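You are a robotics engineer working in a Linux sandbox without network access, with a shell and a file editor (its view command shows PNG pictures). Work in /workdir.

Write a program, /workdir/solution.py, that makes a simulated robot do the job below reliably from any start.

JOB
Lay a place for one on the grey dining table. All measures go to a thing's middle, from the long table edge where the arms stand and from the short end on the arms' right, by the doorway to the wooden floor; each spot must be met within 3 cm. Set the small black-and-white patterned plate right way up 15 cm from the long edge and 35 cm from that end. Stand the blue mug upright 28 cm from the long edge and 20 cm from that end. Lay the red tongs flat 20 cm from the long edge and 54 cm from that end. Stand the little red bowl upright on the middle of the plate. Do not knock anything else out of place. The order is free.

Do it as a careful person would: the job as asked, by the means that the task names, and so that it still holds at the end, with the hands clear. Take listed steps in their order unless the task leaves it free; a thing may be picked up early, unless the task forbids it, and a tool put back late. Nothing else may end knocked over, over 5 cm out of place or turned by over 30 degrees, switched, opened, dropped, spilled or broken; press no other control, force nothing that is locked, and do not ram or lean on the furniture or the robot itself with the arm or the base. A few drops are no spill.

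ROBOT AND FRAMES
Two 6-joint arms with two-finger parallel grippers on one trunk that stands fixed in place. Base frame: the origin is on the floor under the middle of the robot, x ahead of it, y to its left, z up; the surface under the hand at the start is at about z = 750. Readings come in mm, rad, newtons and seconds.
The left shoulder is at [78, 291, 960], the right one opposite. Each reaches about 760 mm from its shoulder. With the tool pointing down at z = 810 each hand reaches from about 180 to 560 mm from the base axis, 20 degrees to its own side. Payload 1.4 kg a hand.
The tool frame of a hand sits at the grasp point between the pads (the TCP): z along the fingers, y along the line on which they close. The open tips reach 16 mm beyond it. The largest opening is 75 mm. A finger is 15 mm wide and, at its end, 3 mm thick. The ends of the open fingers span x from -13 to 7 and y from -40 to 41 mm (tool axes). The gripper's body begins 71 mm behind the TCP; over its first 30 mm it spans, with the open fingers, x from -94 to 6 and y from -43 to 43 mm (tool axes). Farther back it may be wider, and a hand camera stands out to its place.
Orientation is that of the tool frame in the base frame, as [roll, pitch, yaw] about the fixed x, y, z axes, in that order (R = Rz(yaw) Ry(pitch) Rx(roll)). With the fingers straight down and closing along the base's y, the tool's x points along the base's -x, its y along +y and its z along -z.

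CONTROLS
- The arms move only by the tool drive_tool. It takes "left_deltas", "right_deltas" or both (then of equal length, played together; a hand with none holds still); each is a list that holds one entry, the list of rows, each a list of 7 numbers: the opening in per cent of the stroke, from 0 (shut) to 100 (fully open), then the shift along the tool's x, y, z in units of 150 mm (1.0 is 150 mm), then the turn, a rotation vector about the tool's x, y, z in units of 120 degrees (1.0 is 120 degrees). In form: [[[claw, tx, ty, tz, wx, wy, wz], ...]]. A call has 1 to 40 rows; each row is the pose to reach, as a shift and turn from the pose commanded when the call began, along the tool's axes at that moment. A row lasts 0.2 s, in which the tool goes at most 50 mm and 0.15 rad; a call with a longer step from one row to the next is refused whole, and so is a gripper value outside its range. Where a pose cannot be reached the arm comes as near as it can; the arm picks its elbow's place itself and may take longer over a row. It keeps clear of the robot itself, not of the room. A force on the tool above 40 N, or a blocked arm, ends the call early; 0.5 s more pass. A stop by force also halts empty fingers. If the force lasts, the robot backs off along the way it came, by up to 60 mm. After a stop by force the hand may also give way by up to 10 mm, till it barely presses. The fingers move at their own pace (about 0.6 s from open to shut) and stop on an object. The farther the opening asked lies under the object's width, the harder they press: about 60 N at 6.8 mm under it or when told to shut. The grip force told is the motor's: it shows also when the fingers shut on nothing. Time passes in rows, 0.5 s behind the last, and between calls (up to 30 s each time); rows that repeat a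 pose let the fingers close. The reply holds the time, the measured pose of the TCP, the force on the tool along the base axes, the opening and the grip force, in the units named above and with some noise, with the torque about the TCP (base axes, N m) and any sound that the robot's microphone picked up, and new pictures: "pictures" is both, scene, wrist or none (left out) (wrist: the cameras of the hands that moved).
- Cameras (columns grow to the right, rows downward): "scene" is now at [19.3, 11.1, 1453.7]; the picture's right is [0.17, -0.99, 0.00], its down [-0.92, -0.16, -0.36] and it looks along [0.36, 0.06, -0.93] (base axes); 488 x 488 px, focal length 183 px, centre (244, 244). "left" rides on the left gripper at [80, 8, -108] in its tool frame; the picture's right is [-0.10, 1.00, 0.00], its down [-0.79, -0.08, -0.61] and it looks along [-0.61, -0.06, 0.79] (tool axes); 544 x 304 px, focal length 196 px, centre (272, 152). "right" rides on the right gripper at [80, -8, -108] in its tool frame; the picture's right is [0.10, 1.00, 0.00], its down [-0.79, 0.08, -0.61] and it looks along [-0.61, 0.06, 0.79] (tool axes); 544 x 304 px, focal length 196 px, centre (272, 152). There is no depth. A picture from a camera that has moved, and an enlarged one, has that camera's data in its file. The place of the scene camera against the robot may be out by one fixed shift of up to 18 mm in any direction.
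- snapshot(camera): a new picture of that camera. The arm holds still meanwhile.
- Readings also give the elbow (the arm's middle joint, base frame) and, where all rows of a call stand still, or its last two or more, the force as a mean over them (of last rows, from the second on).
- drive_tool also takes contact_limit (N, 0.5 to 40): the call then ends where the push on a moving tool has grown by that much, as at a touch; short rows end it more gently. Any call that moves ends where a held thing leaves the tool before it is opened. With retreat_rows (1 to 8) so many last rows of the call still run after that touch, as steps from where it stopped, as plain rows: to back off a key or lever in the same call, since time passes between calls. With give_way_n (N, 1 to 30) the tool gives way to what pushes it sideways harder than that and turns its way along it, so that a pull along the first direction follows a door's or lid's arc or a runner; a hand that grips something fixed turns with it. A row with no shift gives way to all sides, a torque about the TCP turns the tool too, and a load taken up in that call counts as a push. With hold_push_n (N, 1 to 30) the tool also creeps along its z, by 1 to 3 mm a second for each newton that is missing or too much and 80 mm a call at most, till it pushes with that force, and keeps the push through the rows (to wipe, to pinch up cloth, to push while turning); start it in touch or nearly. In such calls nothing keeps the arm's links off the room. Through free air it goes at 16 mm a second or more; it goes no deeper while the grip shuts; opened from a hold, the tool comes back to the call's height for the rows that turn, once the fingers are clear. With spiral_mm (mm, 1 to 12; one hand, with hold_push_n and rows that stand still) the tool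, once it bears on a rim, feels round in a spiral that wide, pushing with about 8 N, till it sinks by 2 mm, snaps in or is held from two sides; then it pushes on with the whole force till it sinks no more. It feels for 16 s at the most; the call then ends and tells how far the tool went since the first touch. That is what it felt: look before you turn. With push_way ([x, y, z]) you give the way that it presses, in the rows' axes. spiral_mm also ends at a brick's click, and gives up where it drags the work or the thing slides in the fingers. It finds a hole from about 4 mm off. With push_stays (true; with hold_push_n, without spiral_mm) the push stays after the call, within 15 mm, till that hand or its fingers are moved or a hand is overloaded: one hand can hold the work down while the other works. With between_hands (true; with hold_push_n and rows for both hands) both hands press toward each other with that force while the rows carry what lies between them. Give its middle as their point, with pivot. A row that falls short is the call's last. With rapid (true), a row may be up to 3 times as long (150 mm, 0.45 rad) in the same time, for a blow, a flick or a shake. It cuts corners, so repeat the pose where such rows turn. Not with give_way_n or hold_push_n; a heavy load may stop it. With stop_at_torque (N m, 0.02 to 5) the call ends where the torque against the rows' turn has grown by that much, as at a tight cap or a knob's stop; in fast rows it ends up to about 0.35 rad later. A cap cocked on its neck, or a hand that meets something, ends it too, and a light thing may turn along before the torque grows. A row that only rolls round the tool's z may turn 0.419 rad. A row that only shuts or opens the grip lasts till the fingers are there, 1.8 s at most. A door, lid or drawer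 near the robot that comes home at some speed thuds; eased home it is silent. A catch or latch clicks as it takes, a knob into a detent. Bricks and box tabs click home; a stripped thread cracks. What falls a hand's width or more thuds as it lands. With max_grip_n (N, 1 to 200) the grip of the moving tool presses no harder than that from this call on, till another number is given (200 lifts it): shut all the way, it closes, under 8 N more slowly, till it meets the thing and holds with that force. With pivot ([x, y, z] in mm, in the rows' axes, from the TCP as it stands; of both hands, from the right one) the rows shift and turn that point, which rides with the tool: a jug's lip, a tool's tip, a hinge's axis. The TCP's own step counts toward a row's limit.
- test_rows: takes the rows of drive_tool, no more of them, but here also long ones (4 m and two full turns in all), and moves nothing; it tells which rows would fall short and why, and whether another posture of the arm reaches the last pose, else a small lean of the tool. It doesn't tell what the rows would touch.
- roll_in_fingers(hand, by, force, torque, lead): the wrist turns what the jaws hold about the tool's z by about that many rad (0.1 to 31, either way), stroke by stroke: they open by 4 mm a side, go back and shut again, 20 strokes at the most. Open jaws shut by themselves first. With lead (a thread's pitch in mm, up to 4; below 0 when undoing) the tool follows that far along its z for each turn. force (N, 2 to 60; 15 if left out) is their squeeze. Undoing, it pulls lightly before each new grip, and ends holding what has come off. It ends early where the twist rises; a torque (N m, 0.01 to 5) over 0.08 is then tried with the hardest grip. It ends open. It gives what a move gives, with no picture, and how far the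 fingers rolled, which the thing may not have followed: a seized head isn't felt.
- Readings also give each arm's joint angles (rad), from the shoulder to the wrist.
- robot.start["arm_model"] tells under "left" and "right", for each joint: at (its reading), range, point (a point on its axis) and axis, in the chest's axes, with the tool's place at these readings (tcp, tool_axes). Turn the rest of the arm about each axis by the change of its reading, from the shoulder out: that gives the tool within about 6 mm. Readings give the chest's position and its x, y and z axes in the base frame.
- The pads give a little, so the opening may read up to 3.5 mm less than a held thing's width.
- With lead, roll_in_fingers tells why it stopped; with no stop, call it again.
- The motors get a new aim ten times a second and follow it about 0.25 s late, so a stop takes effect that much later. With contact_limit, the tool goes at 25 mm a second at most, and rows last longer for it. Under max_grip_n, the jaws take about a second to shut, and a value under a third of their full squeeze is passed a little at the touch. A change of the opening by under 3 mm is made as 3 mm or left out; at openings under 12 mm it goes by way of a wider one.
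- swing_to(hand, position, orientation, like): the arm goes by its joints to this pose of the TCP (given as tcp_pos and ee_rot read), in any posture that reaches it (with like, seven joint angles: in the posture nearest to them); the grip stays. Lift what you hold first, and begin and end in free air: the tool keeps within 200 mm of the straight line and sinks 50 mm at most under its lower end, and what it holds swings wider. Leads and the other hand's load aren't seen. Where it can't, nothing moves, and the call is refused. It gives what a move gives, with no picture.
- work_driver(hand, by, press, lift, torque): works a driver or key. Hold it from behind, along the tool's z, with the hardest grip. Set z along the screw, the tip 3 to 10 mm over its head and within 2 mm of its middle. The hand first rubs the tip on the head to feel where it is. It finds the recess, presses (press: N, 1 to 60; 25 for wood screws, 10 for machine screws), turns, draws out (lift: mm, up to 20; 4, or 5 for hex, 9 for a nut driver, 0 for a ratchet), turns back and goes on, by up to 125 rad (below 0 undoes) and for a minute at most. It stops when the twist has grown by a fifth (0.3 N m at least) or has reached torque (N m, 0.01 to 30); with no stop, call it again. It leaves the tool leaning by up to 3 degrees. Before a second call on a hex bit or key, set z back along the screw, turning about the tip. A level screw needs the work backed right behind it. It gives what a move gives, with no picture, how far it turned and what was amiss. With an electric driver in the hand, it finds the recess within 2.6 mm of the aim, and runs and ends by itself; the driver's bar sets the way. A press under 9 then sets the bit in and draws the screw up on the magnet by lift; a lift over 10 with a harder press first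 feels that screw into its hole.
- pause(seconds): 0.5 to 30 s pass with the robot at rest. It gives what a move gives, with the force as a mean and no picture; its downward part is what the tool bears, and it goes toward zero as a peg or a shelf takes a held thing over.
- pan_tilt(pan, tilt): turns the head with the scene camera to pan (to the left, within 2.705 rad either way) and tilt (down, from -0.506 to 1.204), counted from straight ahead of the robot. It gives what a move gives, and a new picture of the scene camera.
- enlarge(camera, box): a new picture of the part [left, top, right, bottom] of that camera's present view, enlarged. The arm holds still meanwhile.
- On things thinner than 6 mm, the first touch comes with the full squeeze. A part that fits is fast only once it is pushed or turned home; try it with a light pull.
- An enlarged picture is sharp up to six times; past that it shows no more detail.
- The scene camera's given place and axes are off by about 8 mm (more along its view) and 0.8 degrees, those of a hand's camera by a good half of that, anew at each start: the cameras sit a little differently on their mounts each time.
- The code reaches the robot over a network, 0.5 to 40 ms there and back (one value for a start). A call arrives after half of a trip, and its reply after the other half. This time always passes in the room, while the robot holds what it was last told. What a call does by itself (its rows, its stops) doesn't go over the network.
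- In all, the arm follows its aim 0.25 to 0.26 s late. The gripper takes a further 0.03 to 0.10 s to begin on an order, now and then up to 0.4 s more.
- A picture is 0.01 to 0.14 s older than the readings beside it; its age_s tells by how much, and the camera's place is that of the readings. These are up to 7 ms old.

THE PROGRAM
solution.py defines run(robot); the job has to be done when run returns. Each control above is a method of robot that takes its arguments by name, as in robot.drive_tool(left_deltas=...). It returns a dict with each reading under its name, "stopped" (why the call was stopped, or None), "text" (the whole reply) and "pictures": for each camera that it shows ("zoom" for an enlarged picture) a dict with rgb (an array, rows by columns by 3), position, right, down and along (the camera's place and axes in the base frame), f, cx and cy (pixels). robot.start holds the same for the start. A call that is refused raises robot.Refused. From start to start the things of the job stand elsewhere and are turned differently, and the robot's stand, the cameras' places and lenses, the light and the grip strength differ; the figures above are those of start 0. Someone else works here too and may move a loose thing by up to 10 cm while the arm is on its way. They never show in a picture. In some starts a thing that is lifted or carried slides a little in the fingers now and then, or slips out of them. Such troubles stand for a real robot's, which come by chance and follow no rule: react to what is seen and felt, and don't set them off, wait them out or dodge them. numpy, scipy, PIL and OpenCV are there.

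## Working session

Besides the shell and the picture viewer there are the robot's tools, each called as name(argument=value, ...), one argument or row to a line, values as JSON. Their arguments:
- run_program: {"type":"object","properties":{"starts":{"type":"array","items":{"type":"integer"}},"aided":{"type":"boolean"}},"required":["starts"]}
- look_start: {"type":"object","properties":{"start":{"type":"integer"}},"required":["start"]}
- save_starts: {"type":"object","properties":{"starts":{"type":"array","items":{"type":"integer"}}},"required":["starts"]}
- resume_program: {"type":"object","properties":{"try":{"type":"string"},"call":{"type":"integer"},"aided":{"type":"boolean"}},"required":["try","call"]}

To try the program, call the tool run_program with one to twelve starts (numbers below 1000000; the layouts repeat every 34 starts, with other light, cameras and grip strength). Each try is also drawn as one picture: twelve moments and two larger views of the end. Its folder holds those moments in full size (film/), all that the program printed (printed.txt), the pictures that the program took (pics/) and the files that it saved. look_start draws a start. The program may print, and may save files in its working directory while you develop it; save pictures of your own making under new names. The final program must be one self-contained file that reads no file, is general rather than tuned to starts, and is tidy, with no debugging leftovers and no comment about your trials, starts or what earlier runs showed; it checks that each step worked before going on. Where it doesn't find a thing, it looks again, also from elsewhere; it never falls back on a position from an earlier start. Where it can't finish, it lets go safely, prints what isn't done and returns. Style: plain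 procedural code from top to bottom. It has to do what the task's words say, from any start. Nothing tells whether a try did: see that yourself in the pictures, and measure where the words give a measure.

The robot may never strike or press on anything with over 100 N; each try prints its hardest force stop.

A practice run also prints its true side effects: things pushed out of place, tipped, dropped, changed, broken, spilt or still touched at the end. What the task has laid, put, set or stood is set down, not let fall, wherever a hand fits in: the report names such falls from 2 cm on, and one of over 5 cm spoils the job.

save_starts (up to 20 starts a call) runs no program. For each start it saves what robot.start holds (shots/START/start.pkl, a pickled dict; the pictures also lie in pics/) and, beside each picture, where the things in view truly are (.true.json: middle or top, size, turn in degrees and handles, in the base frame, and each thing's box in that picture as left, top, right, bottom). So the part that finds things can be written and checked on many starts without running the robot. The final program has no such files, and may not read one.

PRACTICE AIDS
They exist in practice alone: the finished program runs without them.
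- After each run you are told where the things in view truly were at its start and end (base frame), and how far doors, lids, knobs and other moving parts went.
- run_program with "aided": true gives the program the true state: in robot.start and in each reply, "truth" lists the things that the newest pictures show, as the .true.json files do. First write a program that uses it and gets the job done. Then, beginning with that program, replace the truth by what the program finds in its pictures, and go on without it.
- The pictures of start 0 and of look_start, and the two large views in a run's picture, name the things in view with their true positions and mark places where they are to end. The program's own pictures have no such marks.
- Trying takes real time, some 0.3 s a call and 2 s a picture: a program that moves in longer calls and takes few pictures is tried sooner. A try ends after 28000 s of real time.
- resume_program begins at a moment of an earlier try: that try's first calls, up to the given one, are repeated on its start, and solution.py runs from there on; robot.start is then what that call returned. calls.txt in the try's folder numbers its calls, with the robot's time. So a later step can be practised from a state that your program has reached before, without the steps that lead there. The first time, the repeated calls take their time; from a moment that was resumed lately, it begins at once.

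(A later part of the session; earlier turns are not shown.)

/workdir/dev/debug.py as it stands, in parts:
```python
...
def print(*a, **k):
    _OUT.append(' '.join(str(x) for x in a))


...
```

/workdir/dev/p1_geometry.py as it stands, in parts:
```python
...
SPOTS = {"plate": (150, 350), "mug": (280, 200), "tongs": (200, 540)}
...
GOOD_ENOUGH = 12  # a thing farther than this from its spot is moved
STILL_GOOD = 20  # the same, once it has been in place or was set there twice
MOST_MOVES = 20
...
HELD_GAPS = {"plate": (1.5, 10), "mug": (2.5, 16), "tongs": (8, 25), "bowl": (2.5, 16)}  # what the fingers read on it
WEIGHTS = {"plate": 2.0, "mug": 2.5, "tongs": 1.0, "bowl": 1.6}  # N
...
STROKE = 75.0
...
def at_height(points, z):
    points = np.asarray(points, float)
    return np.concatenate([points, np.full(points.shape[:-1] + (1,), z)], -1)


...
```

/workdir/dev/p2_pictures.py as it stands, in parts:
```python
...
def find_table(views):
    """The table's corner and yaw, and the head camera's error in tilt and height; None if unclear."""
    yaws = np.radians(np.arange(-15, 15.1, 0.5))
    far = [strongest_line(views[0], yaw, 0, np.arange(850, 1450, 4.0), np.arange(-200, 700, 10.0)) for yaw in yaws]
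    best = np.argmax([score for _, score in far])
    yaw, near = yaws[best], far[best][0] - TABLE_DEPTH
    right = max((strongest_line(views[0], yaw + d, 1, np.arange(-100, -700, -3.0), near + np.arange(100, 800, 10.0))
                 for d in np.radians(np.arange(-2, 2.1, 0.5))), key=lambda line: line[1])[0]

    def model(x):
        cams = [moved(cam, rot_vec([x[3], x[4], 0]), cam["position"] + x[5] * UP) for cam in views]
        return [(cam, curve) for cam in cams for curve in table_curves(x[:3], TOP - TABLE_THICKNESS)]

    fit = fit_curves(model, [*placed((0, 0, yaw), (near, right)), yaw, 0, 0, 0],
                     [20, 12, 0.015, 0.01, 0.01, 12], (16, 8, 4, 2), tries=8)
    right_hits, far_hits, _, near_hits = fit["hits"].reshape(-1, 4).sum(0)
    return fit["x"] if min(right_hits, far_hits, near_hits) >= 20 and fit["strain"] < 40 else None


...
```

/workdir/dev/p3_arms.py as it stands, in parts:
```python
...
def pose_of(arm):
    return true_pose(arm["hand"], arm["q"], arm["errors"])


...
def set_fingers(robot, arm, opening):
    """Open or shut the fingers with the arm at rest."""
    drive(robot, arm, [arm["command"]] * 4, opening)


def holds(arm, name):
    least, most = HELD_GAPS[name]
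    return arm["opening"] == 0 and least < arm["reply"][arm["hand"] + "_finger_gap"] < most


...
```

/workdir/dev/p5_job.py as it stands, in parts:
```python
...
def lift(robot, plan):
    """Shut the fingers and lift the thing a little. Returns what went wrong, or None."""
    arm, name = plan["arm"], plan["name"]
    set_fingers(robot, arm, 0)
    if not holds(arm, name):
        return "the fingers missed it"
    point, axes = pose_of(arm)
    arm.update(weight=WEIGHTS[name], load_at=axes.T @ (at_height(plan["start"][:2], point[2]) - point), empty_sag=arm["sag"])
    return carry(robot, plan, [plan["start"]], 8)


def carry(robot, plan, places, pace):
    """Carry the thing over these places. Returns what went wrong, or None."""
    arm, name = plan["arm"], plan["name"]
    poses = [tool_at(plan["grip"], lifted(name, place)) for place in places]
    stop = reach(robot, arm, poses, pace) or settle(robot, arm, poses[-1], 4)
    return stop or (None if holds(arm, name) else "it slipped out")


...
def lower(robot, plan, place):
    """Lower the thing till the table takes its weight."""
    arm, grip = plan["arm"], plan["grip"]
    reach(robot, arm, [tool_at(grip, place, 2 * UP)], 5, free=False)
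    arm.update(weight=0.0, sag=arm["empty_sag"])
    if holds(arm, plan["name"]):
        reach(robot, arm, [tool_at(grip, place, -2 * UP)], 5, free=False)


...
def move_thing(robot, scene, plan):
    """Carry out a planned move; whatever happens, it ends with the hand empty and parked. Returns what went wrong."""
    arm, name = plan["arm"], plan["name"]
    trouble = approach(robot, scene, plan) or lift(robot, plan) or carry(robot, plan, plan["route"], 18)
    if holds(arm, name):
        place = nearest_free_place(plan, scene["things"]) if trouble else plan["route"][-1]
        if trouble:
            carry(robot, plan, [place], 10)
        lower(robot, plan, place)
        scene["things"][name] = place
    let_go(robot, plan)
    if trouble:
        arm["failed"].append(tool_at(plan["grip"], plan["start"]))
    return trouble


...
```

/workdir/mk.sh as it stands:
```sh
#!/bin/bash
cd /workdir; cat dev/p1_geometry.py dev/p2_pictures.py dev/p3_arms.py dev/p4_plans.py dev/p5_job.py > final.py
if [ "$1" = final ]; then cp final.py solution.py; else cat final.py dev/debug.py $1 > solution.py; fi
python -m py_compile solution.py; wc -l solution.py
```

```bash
cd /workdir; awk '/PLAN mug/{f=1} /PLAN bowl/{f=0} f' runs/019_start133/trace.txt | grep "PLAN\|gf=[1-9][0-9]\|survey\|text" | cut -c1-170; echo; cat > dev/slides.py <<'E'
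import glob,re,sys,numpy as np
for f in sorted(glob.glob('/workdir/runs/0*/trace.txt')):
    if int(f[14:17])<int(sys.argv[1]): continue
    for blk in open(f).read().split('PLAN ')[1:]:
        name=blk.split()[0]
        R=re.findall(r"tcp=\[([^\]]*)\].*?F=\[([^\]]*)\] gap=([\d.]+) gf=([\d.]+)",blk)
        H=[(np.array(a.split(),float),np.array(b.split(),float),float(g)) for a,b,g,gf in R if float(gf)>20]
        if len(H)<3 or H[-1][2]<0.5: continue
        gaps=[h[2] for h in H]; dz=H[-1][0][2]-H[0][0][2]-(4 if name=='bowl' else 0)
        if np.ptp(gaps)>0.6 or abs(dz)>6 or H[-1][1][2]>8: print(f[14:26],name,gaps,'dz %.1f'%dz,'Fz',H[-2][1][2],H[-1][1][2])
E
python dev/slides.py 13
```

```text
PLAN mug right lean 15 from [ 488.8 -265.3    0.   750. ] to [ 491.4 -130.2   -0.   750. ] n=8
   drive r t=134.5 n=4 tcp=[ 469.6 -232.8  836. ] lag=[-0.1  0.3  0.4 -0.5  0.1 -0.4] F=[1.  0.7 0.8] gap=6.3 gf=57.9  
   drive r t=136.2 n=6 tcp=[ 469.6 -231.5  853.1] lag=[ 0.  -1.8 -0.9 -0.4  0.4 -0.3] F=[-0.2  1.  -5.4] gap=6.3 gf=58.0  
   drive r t=139.0 n=11 tcp=[474.9 -96.2 858.3] lag=[ 0.2 -0.2 -1.2  0.1  1.1  0. ] F=[-5.4 -3.5 -3.7] gap=4.0 gf=58.0  
   drive r t=140.9 n=7 tcp=[475.4 -95.6 854.6] lag=[ 0.1  1.1  1.  -2.4  0.1 -0.5] F=[3.1 2.2 5. ] gap=4.0 gf=58.1  
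   drive r t=142.9 n=7 tcp=[474.4 -95.5 852.7] lag=[-0.3  2.3  1.2 -2.1 -0.7 -0.3] F=[0.4 1.5 9.2] gap=4.0 gf=58.2  
survey {'plate': array([149.4, 352.8,  -0. ]), 'tongs': array([196. , 534.3,  -8. ]), 'mug': array([265.4, 194.9, -12. ]), 'bowl': array([404.5, 331.1,   0. ])}
PLAN mug right lean 15 from [ 477.  -133.4   -0.2  750. ] to [ 491.7 -127.9   -0.3  750. ] n=2
   drive r t=169.3 n=4 tcp=[ 449.2 -108.4  836.6] lag=[-0.2  0.8  0.   0.  -0.1 -0.1] F=[-0.1  0.2  1.8] gap=5.9 gf=57.8  
   drive r t=171.1 n=6 tcp=[ 448.7 -106.5  851.5] lag=[ 0.1 -2.1 -0.9 -0.3  0.4 -0.4] F=[ 0.1 -0.2 -5.9] gap=5.9 gf=57.4  
   drive r t=172.4 n=4 tcp=[ 450.5 -106.7  857.6] lag=[ 0.3 -1.8  0.1 -1.1  1.1 -0.3] F=[ 4.8  1.7 -3.5] gap=5.9 gf=57.7  
   drive r t=174.0 n=5 tcp=[465.4 -99.9 857.9] lag=[-0.  -0.2 -1.1 -0.3  0.9  0.1] F=[-2.3 -2.1 -2.4] gap=5.9 gf=57.9  
   drive r t=175.9 n=7 tcp=[464.8 -98.6 839.1] lag=[-0.1 -0.1 -0.5 -0.7  0.5 -0.4] F=[ 0.8  0.2 -1.2] gap=5.9 gf=57.9  
   drive r t=177.2 n=4 tcp=[464.  -98.6 836.6] lag=[-0.1  0.8  0.3 -0.7  0.8  0.2] F=[-3.8 -0.9  1.6] gap=5.9 gf=58.5  
survey {'plate': array([149.3, 352.8,  -0. ]), 'tongs': array([196. , 534.3,  -8. ]), 'mug': array([275. , 196.1, -20. ]), 'bowl': array([404.5, 331.1,   0. ])}

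013_start2/t bowl [5.5, 5.5, 5.5, 4.9, 4.9, 4.9] dz 6.3 Fz 4.7 12.6
014_start39/ mug [6.4, 5.2, 5.2, 4.8, 5.2] dz 16.4 Fz 7.4 9.0
014_start59/ bowl [6.1, 6.1, 6.1, 6.1, 6.1, 5.5, 5.5] dz 4.3 Fz 3.5 8.1
015_start24/ mug [6.5, 5.2, 4.9, 4.9, 4.9, 4.9] dz 23.4 Fz 10.4 10.9
015_start24/ bowl [6.2, 6.2, 5.7, 5.5] dz 30.4 Fz -3.5 -3.1
015_start48/ bowl [5.9, 5.9, 5.9, 5.9, 5.9] dz 28.2 Fz -2.3 -2.1
015_start51/ bowl [7.1, 6.7, 6.7, 6.7] dz 31.5 Fz -3.6 -3.0
015_start57/ bowl [6.9, 6.9, 6.9, 6.9] dz 31.6 Fz -3.3 -4.4
015_start59/ bowl [6.1, 6.1, 6.1, 6.1, 6.1] dz 22.1 Fz -1.2 -2.6
015_start7/t bowl [6.5, 6.1, 6.1] dz 24.0 Fz -3.2 -3.0
016_start24/ bowl [7.5, 7.5, 7.5, 7.5] dz 34.0 Fz -4.9 -5.0
016_start24/ bowl [6.0, 6.0, 6.0, 6.0, 6.0, 6.0] dz -12.2 Fz 0.0 0.0
016_start48/ bowl [5.6, 5.6, 5.6] dz 34.5 Fz -4.2 -3.1
016_start51/ bowl [7.1, 6.9, 6.9, 6.9] dz 31.8 Fz -2.6 -2.7
016_start51/ bowl [5.2, 5.0, 5.0, 5.0, 5.2] dz -0.6 Fz 6.0 9.8
016_start57/ bowl [7.3, 6.9, 6.9, 6.9] dz 31.6 Fz -3.8 -3.3
016_start57/ bowl [5.9, 5.9, 5.9, 5.9, 6.3] dz -8.6 Fz 3.5 7.1
016_start59/ bowl [5.7, 5.5, 5.5, 5.5, 5.5] dz 25.4 Fz -2.5 -2.4
016_start59/ bowl [5.4, 5.4, 5.4, 5.4, 5.4] dz 1.0 Fz 5.0 10.2
016_start7/t bowl [5.8, 5.2, 5.2, 4.6] dz 28.9 Fz -3.2 -3.3
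017_start109 mug [6.3, 6.3, 5.9, 5.5, 5.5] dz 1.5 Fz 0.4 4.6
017_start112 bowl [7.1, 7.0, 7.0, 6.8, 6.8, 6.8, 7.0] dz 3.6 Fz 2.7 9.5
018_start118 bowl [5.3, 5.3, 4.6, 4.6, 4.8] dz 6.9 Fz 7.8 10.6
018_start120 bowl [7.8, 7.5, 7.5, 7.5, 7.0, 7.0, 7.0] dz 3.5 Fz 0.0 4.9
019_start127 plate [3.5, 3.2, 3.2, 2.8, 2.8, 2.8, 2.8, 2.8, 2.8, 2.8] dz -1.8 Fz 0.7 1.4
019_start133 mug [6.3, 6.3, 4.0, 4.0, 4.0] dz 16.7 Fz 5.0 9.2
019_start133 bowl [6.9, 6.9, 6.9, 6.3, 6.3] dz 4.7 Fz 1.0 6.3
```

```bash
cd /workdir; python - <<'E'
def sub(p,a,b):
    s=open(p).read(); assert s.count(a)==1,(p,a,s.count(a)); open(p,'w').write(s.replace(a,b))
sub('dev/p2_pictures.py','''    """The table's corner and yaw, and the head camera's error in tilt and height; None if unclear."""
''','''    """The table's corner and yaw, and the head camera's error in tilt and height; None if unclear.

    The views show the whole table, its near left corner and the work area.
    """
''')
sub('dev/p2_pictures.py','''    right_hits, far_hits, _, near_hits = fit["hits"].reshape(-1, 4).sum(0)
    return fit["x"] if min(right_hits, far_hits, near_hits) >= 20 and fit["strain"] < 40 else None
''','''    right_hits, far_hits, _, near_hits = fit["hits"].reshape(-1, 4).T
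    agrees = min(right_hits.sum(), far_hits.sum()) >= 40 and near_hits[1] >= 12 and fit["strain"] < 40
    return fit["x"] if agrees else None
''')
sub('dev/p3_arms.py','''def holds(arm, name):
    least, most = HELD_GAPS[name]
    return arm["opening"] == 0 and least < arm["reply"][arm["hand"] + "_finger_gap"] < most
''','''def holds(arm, least=1.0, most=STROKE):
    """Whether the fingers are shut on something of this width."""
    return arm["opening"] == 0 and least < arm["reply"][arm["hand"] + "_finger_gap"] < most
''')
sub('dev/p5_job.py','''    if not holds(arm, name):
        return "the fingers missed it"
    point, axes = pose_of(arm)
    arm.update(weight=WEIGHTS[name], load_at=axes.T @ (at_height(plan["start"][:2], point[2]) - point), empty_sag=arm["sag"])
''','''    if not holds(arm, *HELD_GAPS[name]):
        set_fingers(robot, arm, plan["grip"]["opening"])
        return "the fingers missed it"
    point, axes = pose_of(arm)
    arm.update(weight=WEIGHTS[name], load_at=axes.T @ (at_height(plan["start"][:2], point[2]) - point), empty_sag=arm["sag"])
''')
sub('dev/p5_job.py','(None if holds(arm, name) else "it slipped out")','(None if holds(arm) else "it slipped out")')
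sub('dev/p5_job.py','if holds(arm, plan["name"]):','if holds(arm):')
sub('dev/p5_job.py','''    if holds(arm, name):
        place''','''    if holds(arm):
        place''')
E
grep -n "holds(" dev/p*.py; python dev/tt.py 203; grep -h "gf=[1-9][0-9]" runs/01[3-9]*/trace.txt | grep -o "gap=[0-9.]*" | cut -d= -f2 | sort -n | uniq -c | head -8; ./mk.sh
```

```text
dev/p3_arms.py:116:def holds(arm, least=1.0, most=STROKE):
dev/p5_job.py:34:    if not holds(arm, *HELD_GAPS[name]):
dev/p5_job.py:47:    return stop or (None if holds(arm) else "it slipped out")
dev/p5_job.py:62:    if holds(arm):
dev/p5_job.py:85:    if holds(arm):
64 64 mean [ 181.4 -385.3   -1.3    1.6   -0.     2.     0.6   -0.7    1.3   -0.     6.3] std [35.9 35.   9.   9.9  0.4  5.9  0.5  1.9  0.8  1.1  3.7] max [270.5 440.   23.8  20.8   1.   23.1   1.9   4.8   2.5   2.9  19.1]
min hits [46 38  1 17  0  0  0 22 47 45  8  0] p10 [48.  42.   7.  20.   0.   0.   0.  25.  50.  59.3  9.3  0. ]
      8 0.0
      8 2.8
     25 2.9
     13 3.0
     49 3.1
     46 3.2
     28 3.3
     62 3.4
1260 solution.py
```

run_program(
  starts=[127,129,206,217,225,233,1013,2045,3071,4099,5153,6211],
)

```text
start 127: the program ran to its end; ended at 169 s after 119 calls; force stops 0; side effects: none; picture: runs/020_start127/film.png
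truly, at the start (base frame, mm): side plate middle [430.0, 50.0, 758.0], turned 0.0 degrees; dining table middle [638.0, 240.0, 375.0], turned 0.0 degrees; mug middle [347.0, -398.0, 797.0], turned 0.0 degrees; tongs middle [365.0, 339.0, 765.0], turned 0.0 degrees; ramekin middle [622.0, -137.0, 773.0], turned -71.0 degrees; rag ball middle [386.0, 779.0, 808.0]; rag ball middle [497.0, 773.0, 803.0]
truly, at the end (base frame, mm): side plate middle [319.0, -94.0, 758.0], turned -30.0 degrees; dining table middle [638.0, 240.0, 375.0], turned 0.0 degrees; mug middle [457.0, -237.0, 797.0], turned 15.0 degrees; tongs middle [373.0, 107.0, 765.0], turned 0.0 degrees; ramekin middle [328.0, -91.0, 778.0], turned -21.0 degrees; rag ball middle [386.0, 779.0, 808.0]
plate: set down | tongs: set down | mug: it is no longer there | mug: set down | bowl: set down | Done. Millimetres off: plate 5, tongs 1, mug 1, bowl 10

start 129: the program ran to its end; ended at 172 s after 117 calls; force stops 0; side effects: none; picture: runs/020_start129/film.png
truly, at the start (base frame, mm): side plate middle [429.0, 134.0, 758.0], turned 172.0 degrees; dining table middle [638.0, 290.0, 375.0], turned 0.0 degrees; mug middle [252.0, -257.0, 797.0], turned 0.0 degrees; tongs middle [444.0, 291.0, 765.0], turned 0.0 degrees; ramekin middle [594.0, 42.0, 773.0], turned -166.0 degrees
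truly, at the end (base frame, mm): side plate middle [319.0, -43.0, 758.0], turned 131.0 degrees; dining table middle [638.0, 290.0, 375.0], turned 0.0 degrees; mug middle [453.0, -195.0, 797.0], turned 4.0 degrees; tongs middle [374.0, 150.0, 765.0], turned -21.0 degrees; ramekin middle [319.0, -43.0, 778.0], turned -161.0 degrees
tongs: it is no longer there | plate: set down | tongs: set down | mug: set down | bowl: set down | Done. Millimetres off: plate 3, tongs 5, mug 7, bowl 1

start 206: the program ran to its end; ended at 257 s after 175 calls; force stops 0; side effects: none; picture: runs/020_start206/film.png
truly, at the start (base frame, mm): side plate middle [430.0, 50.0, 758.0], turned 0.0 degrees; dining table middle [638.0, 240.0, 375.0], turned 0.0 degrees; mug middle [242.0, -275.0, 797.0], turned 0.0 degrees; tongs middle [394.0, 252.0, 765.0], turned 0.0 degrees; ramekin middle [635.0, -166.0, 773.0], turned 74.0 degrees; rag ball middle [386.0, 779.0, 808.0]; rag ball middle [497.0, 773.0, 803.0]
truly, at the end (base frame, mm): side plate middle [320.0, -95.0, 758.0], turned -1.0 degrees; dining table middle [638.0, 240.0, 375.0], turned 0.0 degrees; mug middle [442.0, -232.0, 797.0], turned 26.0 degrees; tongs middle [369.0, 108.0, 765.0], turned 0.0 degrees; ramekin middle [319.0, -98.0, 778.0], turned 73.0 degrees; rag ball middle [386.0, 779.0, 808.0]
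tongs: set down | plate: set down | tongs: set down | mug: set down | mug: set down | bowl: stopped in row 8 (right hand): the held thing left the tool; the commanded pose is now the measured one | bowl: set down | Done. Millimetres off: plate 5, tongs 5, mug 15, bowl 3

start 217: the program ran to its end; ended at 192 s after 126 calls; force stops 0; side effects: none; picture: runs/020_start217/film.png
truly, at the start (base frame, mm): side plate middle [246.0, 143.0, 758.0], turned 94.0 degrees; dining table middle [588.0, 290.0, 375.0], turned 0.0 degrees; mug middle [260.0, -291.0, 797.0], turned 0.0 degrees; tongs middle [326.0, 316.0, 765.0], turned 0.0 degrees; ramekin middle [548.0, 55.0, 773.0], turned -142.0 degrees
truly, at the end (base frame, mm): side plate middle [273.0, -50.0, 758.0], turned 96.0 degrees; dining table middle [588.0, 290.0, 375.0], turned 0.0 degrees; mug middle [402.0, -199.0, 797.0], turned 4.0 degrees; tongs middle [328.0, 158.0, 765.0], turned 16.0 degrees; ramekin middle [274.0, -49.0, 778.0], turned -139.0 degrees; rag ball middle [336.0, 829.0, 808.0]
tongs: set down | plate: set down | tongs: set down | mug: set down | bowl: set down | Done. Millimetres off: plate 7, tongs 9, mug 10, bowl 2

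start 225: the program ran to its end; ended at 259 s after 176 calls; force stops 0; side effects: none; picture: runs/020_start225/film.png
truly, at the start (base frame, mm): side plate middle [376.0, 130.0, 758.0], turned 89.0 degrees; dining table middle [588.0, 290.0, 375.0], turned 0.0 degrees; mug middle [252.0, -212.0, 797.0], turned 0.0 degrees; tongs middle [456.0, 345.0, 765.0], turned 0.0 degrees; ramekin middle [610.0, -60.0, 773.0], turned -116.0 degrees
truly, at the end (base frame, mm): side plate middle [269.0, -33.0, 758.0], turned 52.0 degrees; dining table middle [588.0, 290.0, 375.0], turned 0.0 degrees; mug middle [401.0, -194.0, 797.0], turned -24.0 degrees; tongs middle [325.0, 168.0, 765.0], turned 15.0 degrees; ramekin middle [273.0, -36.0, 778.0], turned -57.0 degrees; rag ball middle [336.0, 829.0, 808.0]
tongs: set down | plate: set down | tongs: set down | mug: set down | mug: set down | bowl: stopped in row 6 (right hand): the held thing left the tool; the commanded pose is now the measured one | bowl: set down | Done. Millimetres off: plate 1, tongs 4, mug 9, bowl 5

start 233: the program ran to its end; ended at 215 s after 149 calls; force stops 0; side effects: none; picture: runs/020_start233/film.png
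truly, at the start (base frame, mm): side plate middle [344.0, 95.0, 758.0], turned -96.0 degrees; dining table middle [588.0, 290.0, 375.0], turned 0.0 degrees; mug middle [243.0, -214.0, 797.0], turned 0.0 degrees; tongs middle [375.0, 266.0, 765.0], turned 0.0 degrees; ramekin middle [537.0, -102.0, 773.0], turned 90.0 degrees
truly, at the end (base frame, mm): side plate middle [261.0, -42.0, 758.0], turned -100.0 degrees; dining table middle [588.0, 290.0, 375.0], turned 0.0 degrees; mug middle [407.0, -197.0, 797.0], turned -11.0 degrees; tongs middle [320.0, 160.0, 765.0], turned 14.0 degrees; ramekin middle [264.0, -45.0, 778.0], turned 172.0 degrees; rag ball middle [336.0, 829.0, 808.0]
tongs: set down | plate: it is no longer there | plate: set down | tongs: set down | mug: set down | bowl: set down | Done. Millimetres off: plate 8, tongs 2, mug 6, bowl 4

start 1013: the program ran to its end; ended at 190 s after 124 calls; force stops 0; side effects: none; picture: runs/020_start1013/film.png
truly, at the start (base frame, mm): side plate middle [429.0, 134.0, 758.0], turned 172.0 degrees; dining table middle [638.0, 290.0, 375.0], turned 0.0 degrees; mug middle [252.0, -257.0, 797.0], turned 0.0 degrees; tongs middle [444.0, 291.0, 765.0], turned 0.0 degrees; ramekin middle [594.0, 42.0, 773.0], turned -166.0 degrees
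truly, at the end (base frame, mm): side plate middle [320.0, -46.0, 758.0], turned 172.0 degrees; dining table middle [638.0, 290.0, 375.0], turned 0.0 degrees; mug middle [457.0, -193.0, 797.0], turned 6.0 degrees; tongs middle [373.0, 159.0, 765.0], turned 1.0 degrees; ramekin middle [317.0, -42.0, 778.0], turned -161.0 degrees
tongs: set down | plate: set down | tongs: set down | mug: set down | bowl: set down | Done. Millimetres off: plate 5, tongs 3, mug 4, bowl 4

start 2045: the program ran to its end; ended at 176 s after 123 calls; force stops 0; side effects: none; picture: runs/020_start2045/film.png
truly, at the start (base frame, mm): side plate middle [399.0, 138.0, 758.0], turned -180.0 degrees; dining table middle [688.0, 340.0, 375.0], turned 0.0 degrees; mug middle [485.0, -284.0, 797.0], turned 0.0 degrees; tongs middle [515.0, 362.0, 765.0], turned 0.0 degrees; ramekin middle [579.0, -15.0, 773.0], turned -102.0 degrees
truly, at the end (base frame, mm): side plate middle [371.0, 12.0, 758.0], turned 180.0 degrees; dining table middle [688.0, 340.0, 375.0], turned 0.0 degrees; mug middle [504.0, -145.0, 797.0], turned -5.0 degrees; tongs middle [419.0, 208.0, 765.0], turned 0.0 degrees; ramekin middle [368.0, 10.0, 778.0], turned -109.0 degrees
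plate: set down | tongs: set down | mug: it is no longer there | mug: set down | bowl: set down | Done. Millimetres off: plate 3, tongs 4, mug 5, bowl 2

start 3071: the program ran to its end; ended at 173 s after 113 calls; force stops 0; side effects: none; picture: runs/020_start3071/film.png
truly, at the start (base frame, mm): side plate middle [426.0, 193.0, 758.0], turned 178.0 degrees; dining table middle [738.0, 390.0, 375.0], turned 0.0 degrees; mug middle [326.0, -173.0, 797.0], turned 0.0 degrees; tongs middle [405.0, 336.0, 765.0], turned 0.0 degrees; ramekin middle [696.0, 4.0, 773.0], turned 110.0 degrees
truly, at the end (base frame, mm): side plate middle [426.0, 58.0, 758.0], turned 155.0 degrees; dining table middle [738.0, 390.0, 375.0], turned 0.0 degrees; mug middle [555.0, -95.0, 797.0], turned -7.0 degrees; tongs middle [466.0, 256.0, 765.0], turned -3.0 degrees; ramekin middle [425.0, 60.0, 778.0], turned 106.0 degrees; left sliding door middle [28.0, -687.0, 1085.0], slid to 0.0 (shut 775.0, open 0.0)
truly, parts that move: left sliding door slides from 775 (shut) to 0 (open) mm: 0 at the start, 0 to 0 on the way, 0 at the end
plate: set down | tongs: set down | mug: set down | bowl: set down | Done. Millimetres off: plate 7, tongs 8, mug 4, bowl 1

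start 4099: the program ran to its end; ended at 223 s after 152 calls; force stops 0; side effects: none; picture: runs/020_start4099/film.png
truly, at the start (base frame, mm): side plate middle [315.0, 152.0, 758.0], turned 7.0 degrees; dining table middle [638.0, 340.0, 375.0], turned 0.0 degrees; mug middle [285.0, -174.0, 797.0], turned 0.0 degrees; tongs middle [429.0, 451.0, 765.0], turned 0.0 degrees; ramekin middle [626.0, 40.0, 773.0], turned -112.0 degrees
truly, at the end (base frame, mm): side plate middle [318.0, 8.0, 758.0], turned -1.0 degrees; dining table middle [638.0, 340.0, 375.0], turned 0.0 degrees; mug middle [455.0, -141.0, 797.0], turned -8.0 degrees; tongs middle [376.0, 206.0, 765.0], turned -3.0 degrees; ramekin middle [316.0, 10.0, 778.0], turned -115.0 degrees
plate: set down | plate: set down | tongs: set down | mug: it is no longer there | mug: set down | bowl: set down | Done. Millimetres off: plate 4, tongs 3, mug 4, bowl 2

start 5153: the program ran to its end; ended at 191 s after 126 calls; force stops 0; side effects: none; picture: runs/020_start5153/film.png
truly, at the start (base frame, mm): side plate middle [315.0, 152.0, 758.0], turned 7.0 degrees; dining table middle [638.0, 340.0, 375.0], turned 0.0 degrees; mug middle [285.0, -174.0, 797.0], turned 0.0 degrees; tongs middle [429.0, 451.0, 765.0], turned 0.0 degrees; ramekin middle [626.0, 40.0, 773.0], turned -112.0 degrees
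truly, at the end (base frame, mm): side plate middle [318.0, 6.0, 758.0], turned 6.0 degrees; dining table middle [638.0, 340.0, 375.0], turned 0.0 degrees; mug middle [454.0, -143.0, 797.0], turned -3.0 degrees; tongs middle [371.0, 207.0, 765.0], turned -15.0 degrees; ramekin middle [323.0, 9.0, 778.0], turned -94.0 degrees
tongs: it is no longer there | plate: set down | tongs: set down | mug: set down | bowl: set down | Done. Millimetres off: plate 5, tongs 5, mug 5, bowl 6

start 6211: the program ran to its end; ended at 210 s after 140 calls; force stops 0; side effects: none; picture: runs/020_start6211/film.png
truly, at the start (base frame, mm): side plate middle [480.0, 100.0, 758.0], turned 0.0 degrees; dining table middle [688.0, 290.0, 375.0], turned 0.0 degrees; mug middle [312.0, -298.0, 797.0], turned 0.0 degrees; tongs middle [422.0, 348.0, 765.0], turned 0.0 degrees; ramekin middle [651.0, -36.0, 773.0], turned -30.0 degrees; rag ball middle [436.0, 829.0, 808.0]; rag ball middle [547.0, 823.0, 803.0]; scrap dish middle [540.0, 840.0, 775.0], turned 0.0 degrees
truly, at the end (base frame, mm): side plate middle [372.0, -41.0, 758.0], turned -36.0 degrees; dining table middle [688.0, 290.0, 375.0], turned 0.0 degrees; mug middle [500.0, -190.0, 797.0], turned -5.0 degrees; tongs middle [419.0, 162.0, 765.0], turned 0.0 degrees; ramekin middle [378.0, -38.0, 778.0], turned -26.0 degrees
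plate: set down | tongs: it is no longer there | tongs: set down | mug: set down | bowl: the hand is held up | bowl: set down | Done. Millimetres off: plate 5, tongs 4, mug 9, bowl 7
```

```bash
cd /workdir; python dev/slides.py 20; for s in 206 225; do echo $s; awk '/PLAN mug/{f=1} /PLAN bowl/{f=0} f' runs/020_start$s/trace.txt | grep "PLAN\|gf=[1-9][0-9]\|survey" | sed 's/lag=[^]]*]//; s/.plate.*.mug.:/mug/' | cut -c1-110; done; echo 4099; awk '/PLAN plate/{f=1} /PLAN tongs/{f=0} f' runs/020_start4099/trace.txt | grep "PLAN\|gf=[1-9][0-9]\|survey" | sed 's/lag=[^]]*]//' | cut -c1-110 | head -12; echo 6211;  awk '/PLAN bowl/{f=1} /held up/{f=0} f' runs/020_start6211/trace.txt | grep -v "look\|errors" | cut -c1-150
```

```text
020_start127 bowl [5.2, 5.2, 5.2, 4.2, 4.2, 4.2, 4.5] dz 12.7 Fz 7.9 13.5
020_start206 mug [7.3, 7.3, 6.4, 6.2, 6.2] dz 5.2 Fz 1.9 4.3
020_start206 mug [6.2, 6.2, 4.5, 4.5, 4.5] dz 10.6 Fz 5.6 8.9
020_start217 mug [7.8, 7.8, 7.0, 7.0, 7.0] dz 3.3 Fz 0.7 5.7
020_start217 bowl [5.9, 5.9, 5.9, 5.1, 5.1, 5.1] dz 8.6 Fz 1.0 6.3
020_start233 plate [3.5, 3.2, 2.7, 2.7, 2.7] dz -2.2 Fz 0.1 2.2
206
PLAN mug right lean 0 from [ 201.5 -285.5    0.   750. ] to [ 418.8 -253.7   -0.   750. ] n=12
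   drive r t=135.6 n=4 tcp=[ 218.  -319.1  837.3]  F=[-1.1  0.1  2.2] gap=7.3 gf=57.7  
   drive r t=137.3 n=6 tcp=[ 218.2 -321.7  856.2]  F=[-0.8  1.5 -5.3] gap=7.3 gf=58.4  
   drive r t=141.0 n=16 tcp=[ 435.2 -286.7  852.5]  F=[-6.3 -0.9 -3.2] gap=6.4 gf=57.8  
   drive r t=142.8 n=6 tcp=[ 438.5 -289.   843.4]  F=[2.8 0.5 1.9] gap=6.2 gf=58.0  
   drive r t=144.3 n=5 tcp=[ 438.5 -289.8  842.5]  F=[4.6 0.2 4.3] gap=6.2 gf=58.1  
survey {mug array([273.4, 187.2,   8. ]), 'bowl': array([465.8, 274.3,   0. ])}
PLAN mug right lean 15 from [ 412.1 -267.8    0.1  750. ] to [ 419.1 -256.1    0.2  750. ] n=2
   drive r t=166.9 n=4 tcp=[ 398.3 -303.5  837.9]  F=[0.3 0.3 2.1] gap=6.2 gf=58.1  
   drive r t=168.7 n=6 tcp=[ 398.7 -303.1  853.9]  F=[-0.4  0.  -4.6] gap=6.2 gf=58.2  
   drive r t=170.2 n=5 tcp=[ 410.5 -290.1  857.7]  F=[-3.2  0.  -4.2] gap=4.5 gf=57.9  
   drive r t=172.1 n=7 tcp=[ 411.1 -293.9  849. ]  F=[-1.7  0.9  5.6] gap=4.5 gf=57.7  
   drive r t=173.8 n=6 tcp=[ 411.1 -293.5  848.5]  F=[-1.2 -0.1  8.9] gap=4.5 gf=57.7  
survey {mug array([265.6, 204.1,  28. ]), 'bowl': array([465.9, 274.3,   0. ])}
225
PLAN mug right lean 0 from [ 239.5 -193.8    0.   750. ] to [ 395.3 -168.8   -0.   750. ] n=8
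   drive r t=133.4 n=4 tcp=[ 218.7 -163.3  836.6]  F=[0.4 2.  1.3] gap=7.0 gf=53.4  
   drive r t=135.2 n=6 tcp=[ 215.7 -160.   856.5]  F=[ 1.  -0.7 -5.6] gap=7.0 gf=53.8  
   drive r t=138.1 n=12 tcp=[ 373.  -136.5  854.8]  F=[-7.9 -2.3 -3.9] gap=7.0 gf=53.5  
   drive r t=140.0 n=7 tcp=[ 373.2 -137.2  837.8]  F=[-0.3  0.7 -1.2] gap=7.0 gf=53.9  
   drive r t=141.4 n=4 tcp=[ 372.9 -135.1  837.2]  F=[3.6 2.2 2.8] gap=7.0 gf=53.7  
survey {mug array([267.3, 199.3, -12. ]), 'bowl': array([488.3, 325.7,   0. ])}
PLAN mug right lean 15 from [ 382.8 -167.7   -0.2  750. ] to [ 395.6 -166.5   -0.3  750. ] n=2
   drive r t=166.5 n=4 tcp=[ 355.  -141.9  838.6]  F=[-1.7  0.   1.1] gap=5.6 gf=54.7  
   drive r t=168.2 n=6 tcp=[ 353.5 -141.2  853.9]  F=[ 0.1 -0.4 -5.2] gap=5.6 gf=53.5  
   drive r t=169.8 n=5 tcp=[ 370.2 -138.3  855.7]  F=[-5.5 -1.2 -3.4] gap=5.6 gf=53.7  
   drive r t=171.7 n=7 tcp=[ 369.  -138.9  839.7]  F=[-0.5  1.2 -1.4] gap=5.6 gf=54.0  
   drive r t=173.0 n=4 tcp=[ 368.  -137.8  839. ]  F=[-0.6  0.2  5.9] gap=5.6 gf=54.2  
survey {mug array([271.4, 196.4, -24. ]), 'bowl': array([488.3, 325.7,   0. ])}
4099
PLAN plate left lean 65 from [321.6 152.4   0.  750. ] to [326.3  11.9  -0.1 750. ] n=8
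   drive l t=33.3 n=4 tcp=[314.3 227.7 768.9]  F=[ 1.1  0.5 -1. ] gap=3.1 gf=52.6  
   drive l t=35.2 n=7 tcp=[305.7 221.2 797.4]  F=[ 1.1  2.2 -3.9] gap=3.1 gf=53.1  
   drive l t=37.9 n=11 tcp=[321.7  84.6 799.9]  F=[-2.5  1.2  0.5] gap=3.1 gf=53.1  
   drive l t=40.3 n=9 tcp=[320.   81.7 774.1]  F=[-0.1  1.9  1.2] gap=3.1 gf=53.3  
   drive l t=41.8 n=5 tcp=[318.6  85.3 765.4]  F=[-1.5 -0.3  0. ] gap=3.1 gf=53.8  
survey {'plate': array([136.7, 347.3,  -6.2]), 'tongs': array([253.8, 781.2,   0. ]), 'mug': array([106. , 165
PLAN plate left lean 65 from [312.9   9.2  -0.1 750. ] to [326.3  11.9  -0.1 750. ] n=2
   drive l t=71.2 n=4 tcp=[324.3  80.5 769.2]  F=[0.3 0.3 0.4] gap=3.8 gf=53.1  
   drive l t=73.1 n=7 tcp=[318.6  81.9 794.8]  F=[ 2.6  0.4 -4. ] gap=3.8 gf=53.3  
   drive l t=74.4 n=4 tcp=[336.9  82.5 798.1]  F=[-3.1 -0.8  0.2] gap=3.8 gf=52.9  
   drive l t=76.5 n=8 tcp=[337.4  82.7 774.4]  F=[-0.9 -0.9 -0.2] gap=3.8 gf=52.8  
6211
PLAN bowl right lean 45 from [651.2 -38.5   0.  750. ] to [372.5 -46.2   0.  754. ] n=14
   drive r t=145.9 n=20 tcp=[628.   -1.4 920.4] lag=[ 0.   1.2 -1.5  0.2 -0.2 -0.2] F=[-8.1 -4.3 -0.5] gap=40.0 gf=0.0  
   drive r t=146.6 n=1 tcp=[628.   -1.4 920.4] lag=[ 0.   1.2 -1.5  0.2 -0.2 -0.2] F=[-8.1 -4.3 -1.4] gap=40.0 gf=0.1 {'pictures': 'wrist'} 
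   drive r t=148.8 n=7 tcp=[629.7  -5.5 851.9] lag=[-0.2  1.   0.3 -0.4 -0.   0.2] F=[-1.   0.3  2.5] gap=40.0 gf=0.0  
   drive r t=149.6 n=1 tcp=[629.7  -5.5 851.9] lag=[-0.2  1.   0.3 -0.4 -0.   0.2] F=[-0.5 -1.6  1.5] gap=40.0 gf=0.0 {'pictures': 'wrist'} 
  sight bowl [-0.2 -0.2  0.   0. ] 50 71
   drive r t=151.4 n=6 tcp=[627.2  -4.4 820. ] lag=[-0.2  0.8  0.4 -0.4 -0.3 -0. ] F=[0.7 0.8 1.7] gap=40.0 gf=0.0  
   drive r t=152.2 n=1 tcp=[627.2  -4.4 820. ] lag=[-0.2  0.8  0.4 -0.4 -0.3 -0. ] F=[-0.1  0.8  2.4] gap=40.0 gf=0.0 {'pictures': 'wrist'} 
  sight bowl [-1.4 -0.5  0.   0.3] 54 90
   drive r t=154.3 n=7 tcp=[625.9  -6.4 788.4] lag=[-0.1  0.8  0.2 -0.5  0.4  0.3] F=[1.2 1.1 1.5] gap=40.0 gf=0.0  
   drive r t=155.0 n=1 tcp=[625.9  -6.4 788.4] lag=[-0.1  0.8  0.2 -0.5  0.4  0.3] F=[-0.2 -1.1  1.3] gap=40.0 gf=0.0 {'pictures': 'wrist'} 
  sight bowl [-0.7 -0.5  0.   0. ] 40 83
   drive r t=156.5 n=4 tcp=[626.3  -3.6 787.7] lag=[ 0.  -0.7  0.2 -0.   0.   0. ] F=[12.8  6.9 -3.2] gap=40.0 gf=0.0  
   drive r t=157.9 n=4 tcp=[622.8  -5.2 784.8] lag=[-0.1 -0.9 -0.3  0.5  0.1 -0.3] F=[ 2.2  1.2 -1.4] gap=40.0 gf=0.1  
   drive r t=159.2 n=4 tcp=[631.5  -1.9 798.5] lag=[-0.2 -0.9  0.   0.1 -0.2 -0.1] F=[ 9.3  4.8 -2.6] gap=40.0 gf=0.1  
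   drive r t=160.6 n=4 tcp=[631.5  -1.9 798.5] lag=[-0.2 -0.9  0.   0.1 -0.2 -0.1] F=[ 6.7  4.4 -1.4] gap=40.0 gf=0.0  
   drive r t=162.9 n=9 tcp=[628.6  -3.3 852.6] lag=[-0.2 -0.9 -1.   0.7 -0.2 -0.1] F=[ 7.6  4.1 -2.1] gap=40.0 gf=0.0  
   drive r t=164.9 n=7 tcp=[629.1  -3.1 925.7] lag=[-0.2  0.7 -1.1  0.5 -0.2 -0.1] F=[-8.9 -4.1 -2.8] gap=40.0 gf=0.1  
   drive r t=169.4 n=20 tcp=[ 284.2 -397.5 1034.9] lag=[-0.3 -0.2 -0.1  0.2  0.1 -0.1] F=[ 2.3 -0.3  1.8] gap=75.1 gf=0.1  
   parked r [ 0.   0.1  0.1 -0.3 -0.2 -0.2] sag [-0.1  0.4 -0.5 -0.2 -0.3 -0.4]
PLAN bowl right lean 45 from [651.2 -38.6   0.  750. ] to [372.5 -46.1   0.  754. ] n=14
   drive r t=175.4 n=18 tcp=[650.7 -77.6 918.3] lag=[ 0.   0.7 -1.1  0.6  0.4  0.3] F=[2.9 1.5 1.3] gap=40.0 gf=0.2  
   drive r t=176.1 n=1 tcp=[650.7 -77.6 918.3] lag=[ 0.   0.7 -1.1  0.6  0.4  0.3] F=[2.3 1.2 0.9] gap=40.0 gf=0.1 {'pictures': 'wrist'} 
   drive r t=178.3 n=7 tcp=[647.  -80.  852.5] lag=[-0.1  0.9  0.1 -0.1  0.3  0.2] F=[3.3 2.1 1.6] gap=40.0 gf=0.0  
   drive r t=179.1 n=1 tcp=[647.  -80.  852.5] lag=[-0.1  0.9  0.1 -0.1  0.3  0.2] F=[-0.1 -0.4  1.1] gap=40.0 gf=0.0 {'pictures': 'wrist'} 
  sight bowl [-0.2 -0.   0.   0. ] 55 75
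   drive r t=180.9 n=6 tcp=[648.1 -80.5 822.3] lag=[-0.   0.8  0.5 -0.5  0.3  0.2] F=[-3.7 -1.9  1.3] gap=40.0 gf=0.0  
   drive r t=181.7 n=1 tcp=[648.1 -80.5 822.3] lag=[-0.   0.8  0.5 -0.5  0.3  0.2] F=[-2.2 -1.8  1.3] gap=40.0 gf=0.1 {'pictures': 'wrist'} 
  sight bowl [-1.6 -0.7  0.   0. ] 41 92
   drive r t=183.7 n=7 tcp=[645.3 -81.8 790.2] lag=[ 0.   1.   0.2 -0.8  0.3  0. ] F=[ 0.5 -0.4  1.7] gap=40.0 gf=0.1  
   drive r t=184.5 n=1 tcp=[645.3 -81.8 790.2] lag=[ 0.   1.   0.2 -0.8  0.3  0. ] F=[-1.4  0.2  2.2] gap=40.0 gf=0.0 {'pictures': 'wrist'} 
  sight bowl [-2.  -1.   0.   0.4] 53 82
   drive r t=186.4 n=4 tcp=[648.6 -79.4 792.2] lag=[ 0.   1.   0.1  0.1  0.6 -0.1] F=[0.6 0.3 2. ] gap=6.7 gf=51.0  
   drive r t=188.4 n=7 tcp=[645.4 -81.7 812.1] lag=[ 0.  -2.  -1.  -1.2  0.4  0.1] F=[ 0.8 -0.1 -5. ] gap=6.7 gf=51.0  
   drive r t=189.9 n=5 tcp=[644.6 -82.6 819.2] lag=[ 0.  -2.1 -0.2 -1.7  0.2  0.7] F=[ 5.9  2.4 -3.2] gap=6.7 gf=50.9  
   drive r t=194.3 n=19 tcp=[371.2 -87.  825.6] lag=[ 0.3 -1.1 -0.1 -1.4  0.9  0.7] F=[ 2.8  1.9 -3.6] gap=6.7 gf=50.8  
   drive r t=195.6 n=4 tcp=[368.3 -88.9 820.1] lag=[ 0.2 -0.  -0.9 -1.1  0.7  0.5] F=[-1.7 -2.7 -2. ] gap=6.7 gf=50.9  
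   drive r t=197.8 n=8 tcp=[372.4 -84.4 800.1] lag=[ 0.   0.4 -0.  -1.8  0.1 -0.1] F=[ 0.  -0.4  2.3] gap=6.7 gf=50.8  
   drive r t=199.3 n=5 tcp=[375.  -82.5 797.6] lag=[-0.   1.5  0.5  0.3  0.8 -0.4] F=[-3.  -2.   6.7] gap=6.7 gf=50.9  
   drive r t=201.3 n=4 tcp=[375.5 -82.2 798.3] lag=[ 0.1  1.6  0.5  0.4  1.  -0.4] F=[1.  1.  0.6] gap=39.6 gf=0.1  
   drive r t=203.5 n=8 tcp=[378.1 -82.2 856.8] lag=[-0.1 -0.8 -0.4  0.5  0.1  0. ] F=[ 0.2  1.3 -3. ] gap=39.6 gf=0.0  
   drive r t=205.2 n=6 tcp=[378.2 -79.8 927.8] lag=[ 0.1 -0.7 -0.3  0.6 -0.2  0.3] F=[-0.1 -0.7 -2.1] gap=39.6 gf=0.0  
   drive r t=209.2 n=17 tcp=[ 284.2 -398.2 1036.7] lag=[-0.2 -0.1 -0.3  0.2 -0.2 -0.2] F=[ 2.1 -0.6  0.6] gap=75.1 gf=0.0  
   parked r [ 0.1  0.5  0.1  0.  -0.   0.2] sag [-0.   0.5  0.2 -0.2  0.2  0.1]
bowl: set down
survey {'plate': array([152.6, 345.6, -35.7]), 'tongs': array([196. , 540. ,   0.3]), 'mug': array([271.2, 199.3,  -4. ]), 'bowl': array([159.3, 347.8
Done. Millimetres off: plate 5, tongs 4, mug 9, bowl 7
```

```bash
cd /workdir; sed -i 's/^STILL_GOOD = 20 /STILL_GOOD = 16 /' dev/p1_geometry.py; grep -n "STILL_GOOD =" dev/p1_geometry.py; cat > dev/x3.py <<'E'

_move_thing = move_thing
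_SPOT = SPOTS["plate"]
SPOTS["plate"] = (_SPOT[0] + 20, _SPOT[1] + 15)


def move_thing(robot, scene, plan):
    trouble = _move_thing(robot, scene, plan)
    if plan["name"] == "bowl" and not trouble and SPOTS["plate"] != _SPOT:
        SPOTS["plate"] = _SPOT
        print("NOTE plate spot corrected")
    return trouble
E
./mk.sh dev/x3.py
```

```text
17:STILL_GOOD = 16  # the same, once it has been in place or was set there twice
1272 solution.py
```

run_program(
  starts=[102,108,113,127],
)

```text
start 102: the program ran to its end; ended at 352 s after 237 calls; force stops 0; side effects: none; picture: runs/021_start102/film.png
truly, at the start (base frame, mm): side plate middle [334.0, 150.0, 758.0], turned 3.0 degrees; dining table middle [638.0, 340.0, 375.0], turned 0.0 degrees; mug middle [331.0, -264.0, 797.0], turned 0.0 degrees; tongs middle [358.0, 473.0, 765.0], turned 0.0 degrees; ramekin middle [611.0, -49.0, 773.0], turned -73.0 degrees
truly, at the end (base frame, mm): side plate middle [320.0, 4.0, 758.0], turned 3.0 degrees; dining table middle [638.0, 340.0, 375.0], turned 0.0 degrees; mug middle [457.0, -147.0, 797.0], turned -4.0 degrees; tongs middle [375.0, 208.0, 765.0], turned -2.0 degrees; ramekin middle [318.0, 7.0, 778.0], turned -81.0 degrees
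plate: it is no longer there | plate: set down | tongs: set down | mug: set down | NOTE plate spot corrected | bowl: set down | tongs: set down | bowl: set down | plate: set down | tongs: set down | bowl: set down | Done. Millimetres off: plate 5, tongs 1, mug 7, bowl 3

start 108: the program ran to its end; ended at 394 s after 258 calls; force stops 0; side effects: none; picture: runs/021_start108/film.png
truly, at the start (base frame, mm): side plate middle [385.0, 147.0, 758.0], turned -83.0 degrees; dining table middle [588.0, 290.0, 375.0], turned 0.0 degrees; mug middle [296.0, -206.0, 797.0], turned 0.0 degrees; tongs middle [399.0, 280.0, 765.0], turned 0.0 degrees; ramekin middle [560.0, -28.0, 773.0], turned -26.0 degrees
truly, at the end (base frame, mm): side plate middle [271.0, -44.0, 758.0], turned -112.0 degrees; dining table middle [588.0, 290.0, 375.0], turned 0.0 degrees; mug middle [408.0, -194.0, 797.0], turned -2.0 degrees; tongs middle [322.0, 160.0, 765.0], turned 16.0 degrees; ramekin middle [271.0, -37.0, 778.0], turned -20.0 degrees; rag ball middle [336.0, 829.0, 808.0]
tongs: set down | plate: set down | tongs: it is no longer there | tongs: set down | mug: set down | NOTE plate spot corrected | bowl: set down | tongs: set down | bowl: set down | plate: set down | tongs: set down | bowl: set down | Done. Millimetres off: plate 3, tongs 4, mug 2, bowl 7

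start 113: the program ran to its end; ended at 279 s after 183 calls; force stops 0; side effects: none; picture: runs/021_start113/film.png
truly, at the start (base frame, mm): side plate middle [426.0, 193.0, 758.0], turned 178.0 degrees; dining table middle [738.0, 390.0, 375.0], turned 0.0 degrees; mug middle [326.0, -173.0, 797.0], turned 0.0 degrees; tongs middle [405.0, 336.0, 765.0], turned 0.0 degrees; ramekin middle [696.0, 4.0, 773.0], turned 110.0 degrees
truly, at the end (base frame, mm): side plate middle [421.0, 64.0, 758.0], turned 154.0 degrees; dining table middle [738.0, 390.0, 375.0], turned 0.0 degrees; mug middle [557.0, -94.0, 797.0], turned -6.0 degrees; tongs middle [470.0, 260.0, 765.0], turned 1.0 degrees; ramekin middle [417.0, 61.0, 778.0], turned 110.0 degrees; left sliding door middle [28.0, -687.0, 1085.0], slid to 0.0 (shut 775.0, open 0.0)
truly, parts that move: left sliding door slides from 775 (shut) to 0 (open) mm: 0 at the start, 0 to 0 on the way, 0 at the end
plate: set down | tongs: set down | mug: set down | NOTE plate spot corrected | bowl: set down | bowl: set down | plate: set down | bowl: set down | Done. Millimetres off: plate 5, tongs 5, mug 3, bowl 4

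start 127: the program ran to its end; ended at 366 s after 247 calls; force stops 0; side effects: none; picture: runs/021_start127/film.png
truly, at the start (base frame, mm): side plate middle [430.0, 50.0, 758.0], turned 0.0 degrees; dining table middle [638.0, 240.0, 375.0], turned 0.0 degrees; mug middle [347.0, -398.0, 797.0], turned 0.0 degrees; tongs middle [365.0, 339.0, 765.0], turned 0.0 degrees; ramekin middle [622.0, -137.0, 773.0], turned -71.0 degrees; rag ball middle [386.0, 779.0, 808.0]; rag ball middle [497.0, 773.0, 803.0]
truly, at the end (base frame, mm): side plate middle [321.0, -93.0, 758.0], turned 1.0 degrees; dining table middle [638.0, 240.0, 375.0], turned 0.0 degrees; mug middle [454.0, -235.0, 797.0], turned 2.0 degrees; tongs middle [377.0, 113.0, 765.0], turned 0.0 degrees; ramekin middle [319.0, -94.0, 778.0], turned -57.0 degrees; rag ball middle [386.0, 779.0, 808.0]
plate: set down | tongs: set down | mug: set down | bowl: stopped in row 7 (right hand): the held thing left the tool; the commanded pose is now the measured one | NOTE plate spot corrected | bowl: set down | tongs: set down | bowl: set down | plate: set down | tongs: set down | bowl: set down | Done. Millimetres off: plate 3, tongs 6, mug 5, bowl 3
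```

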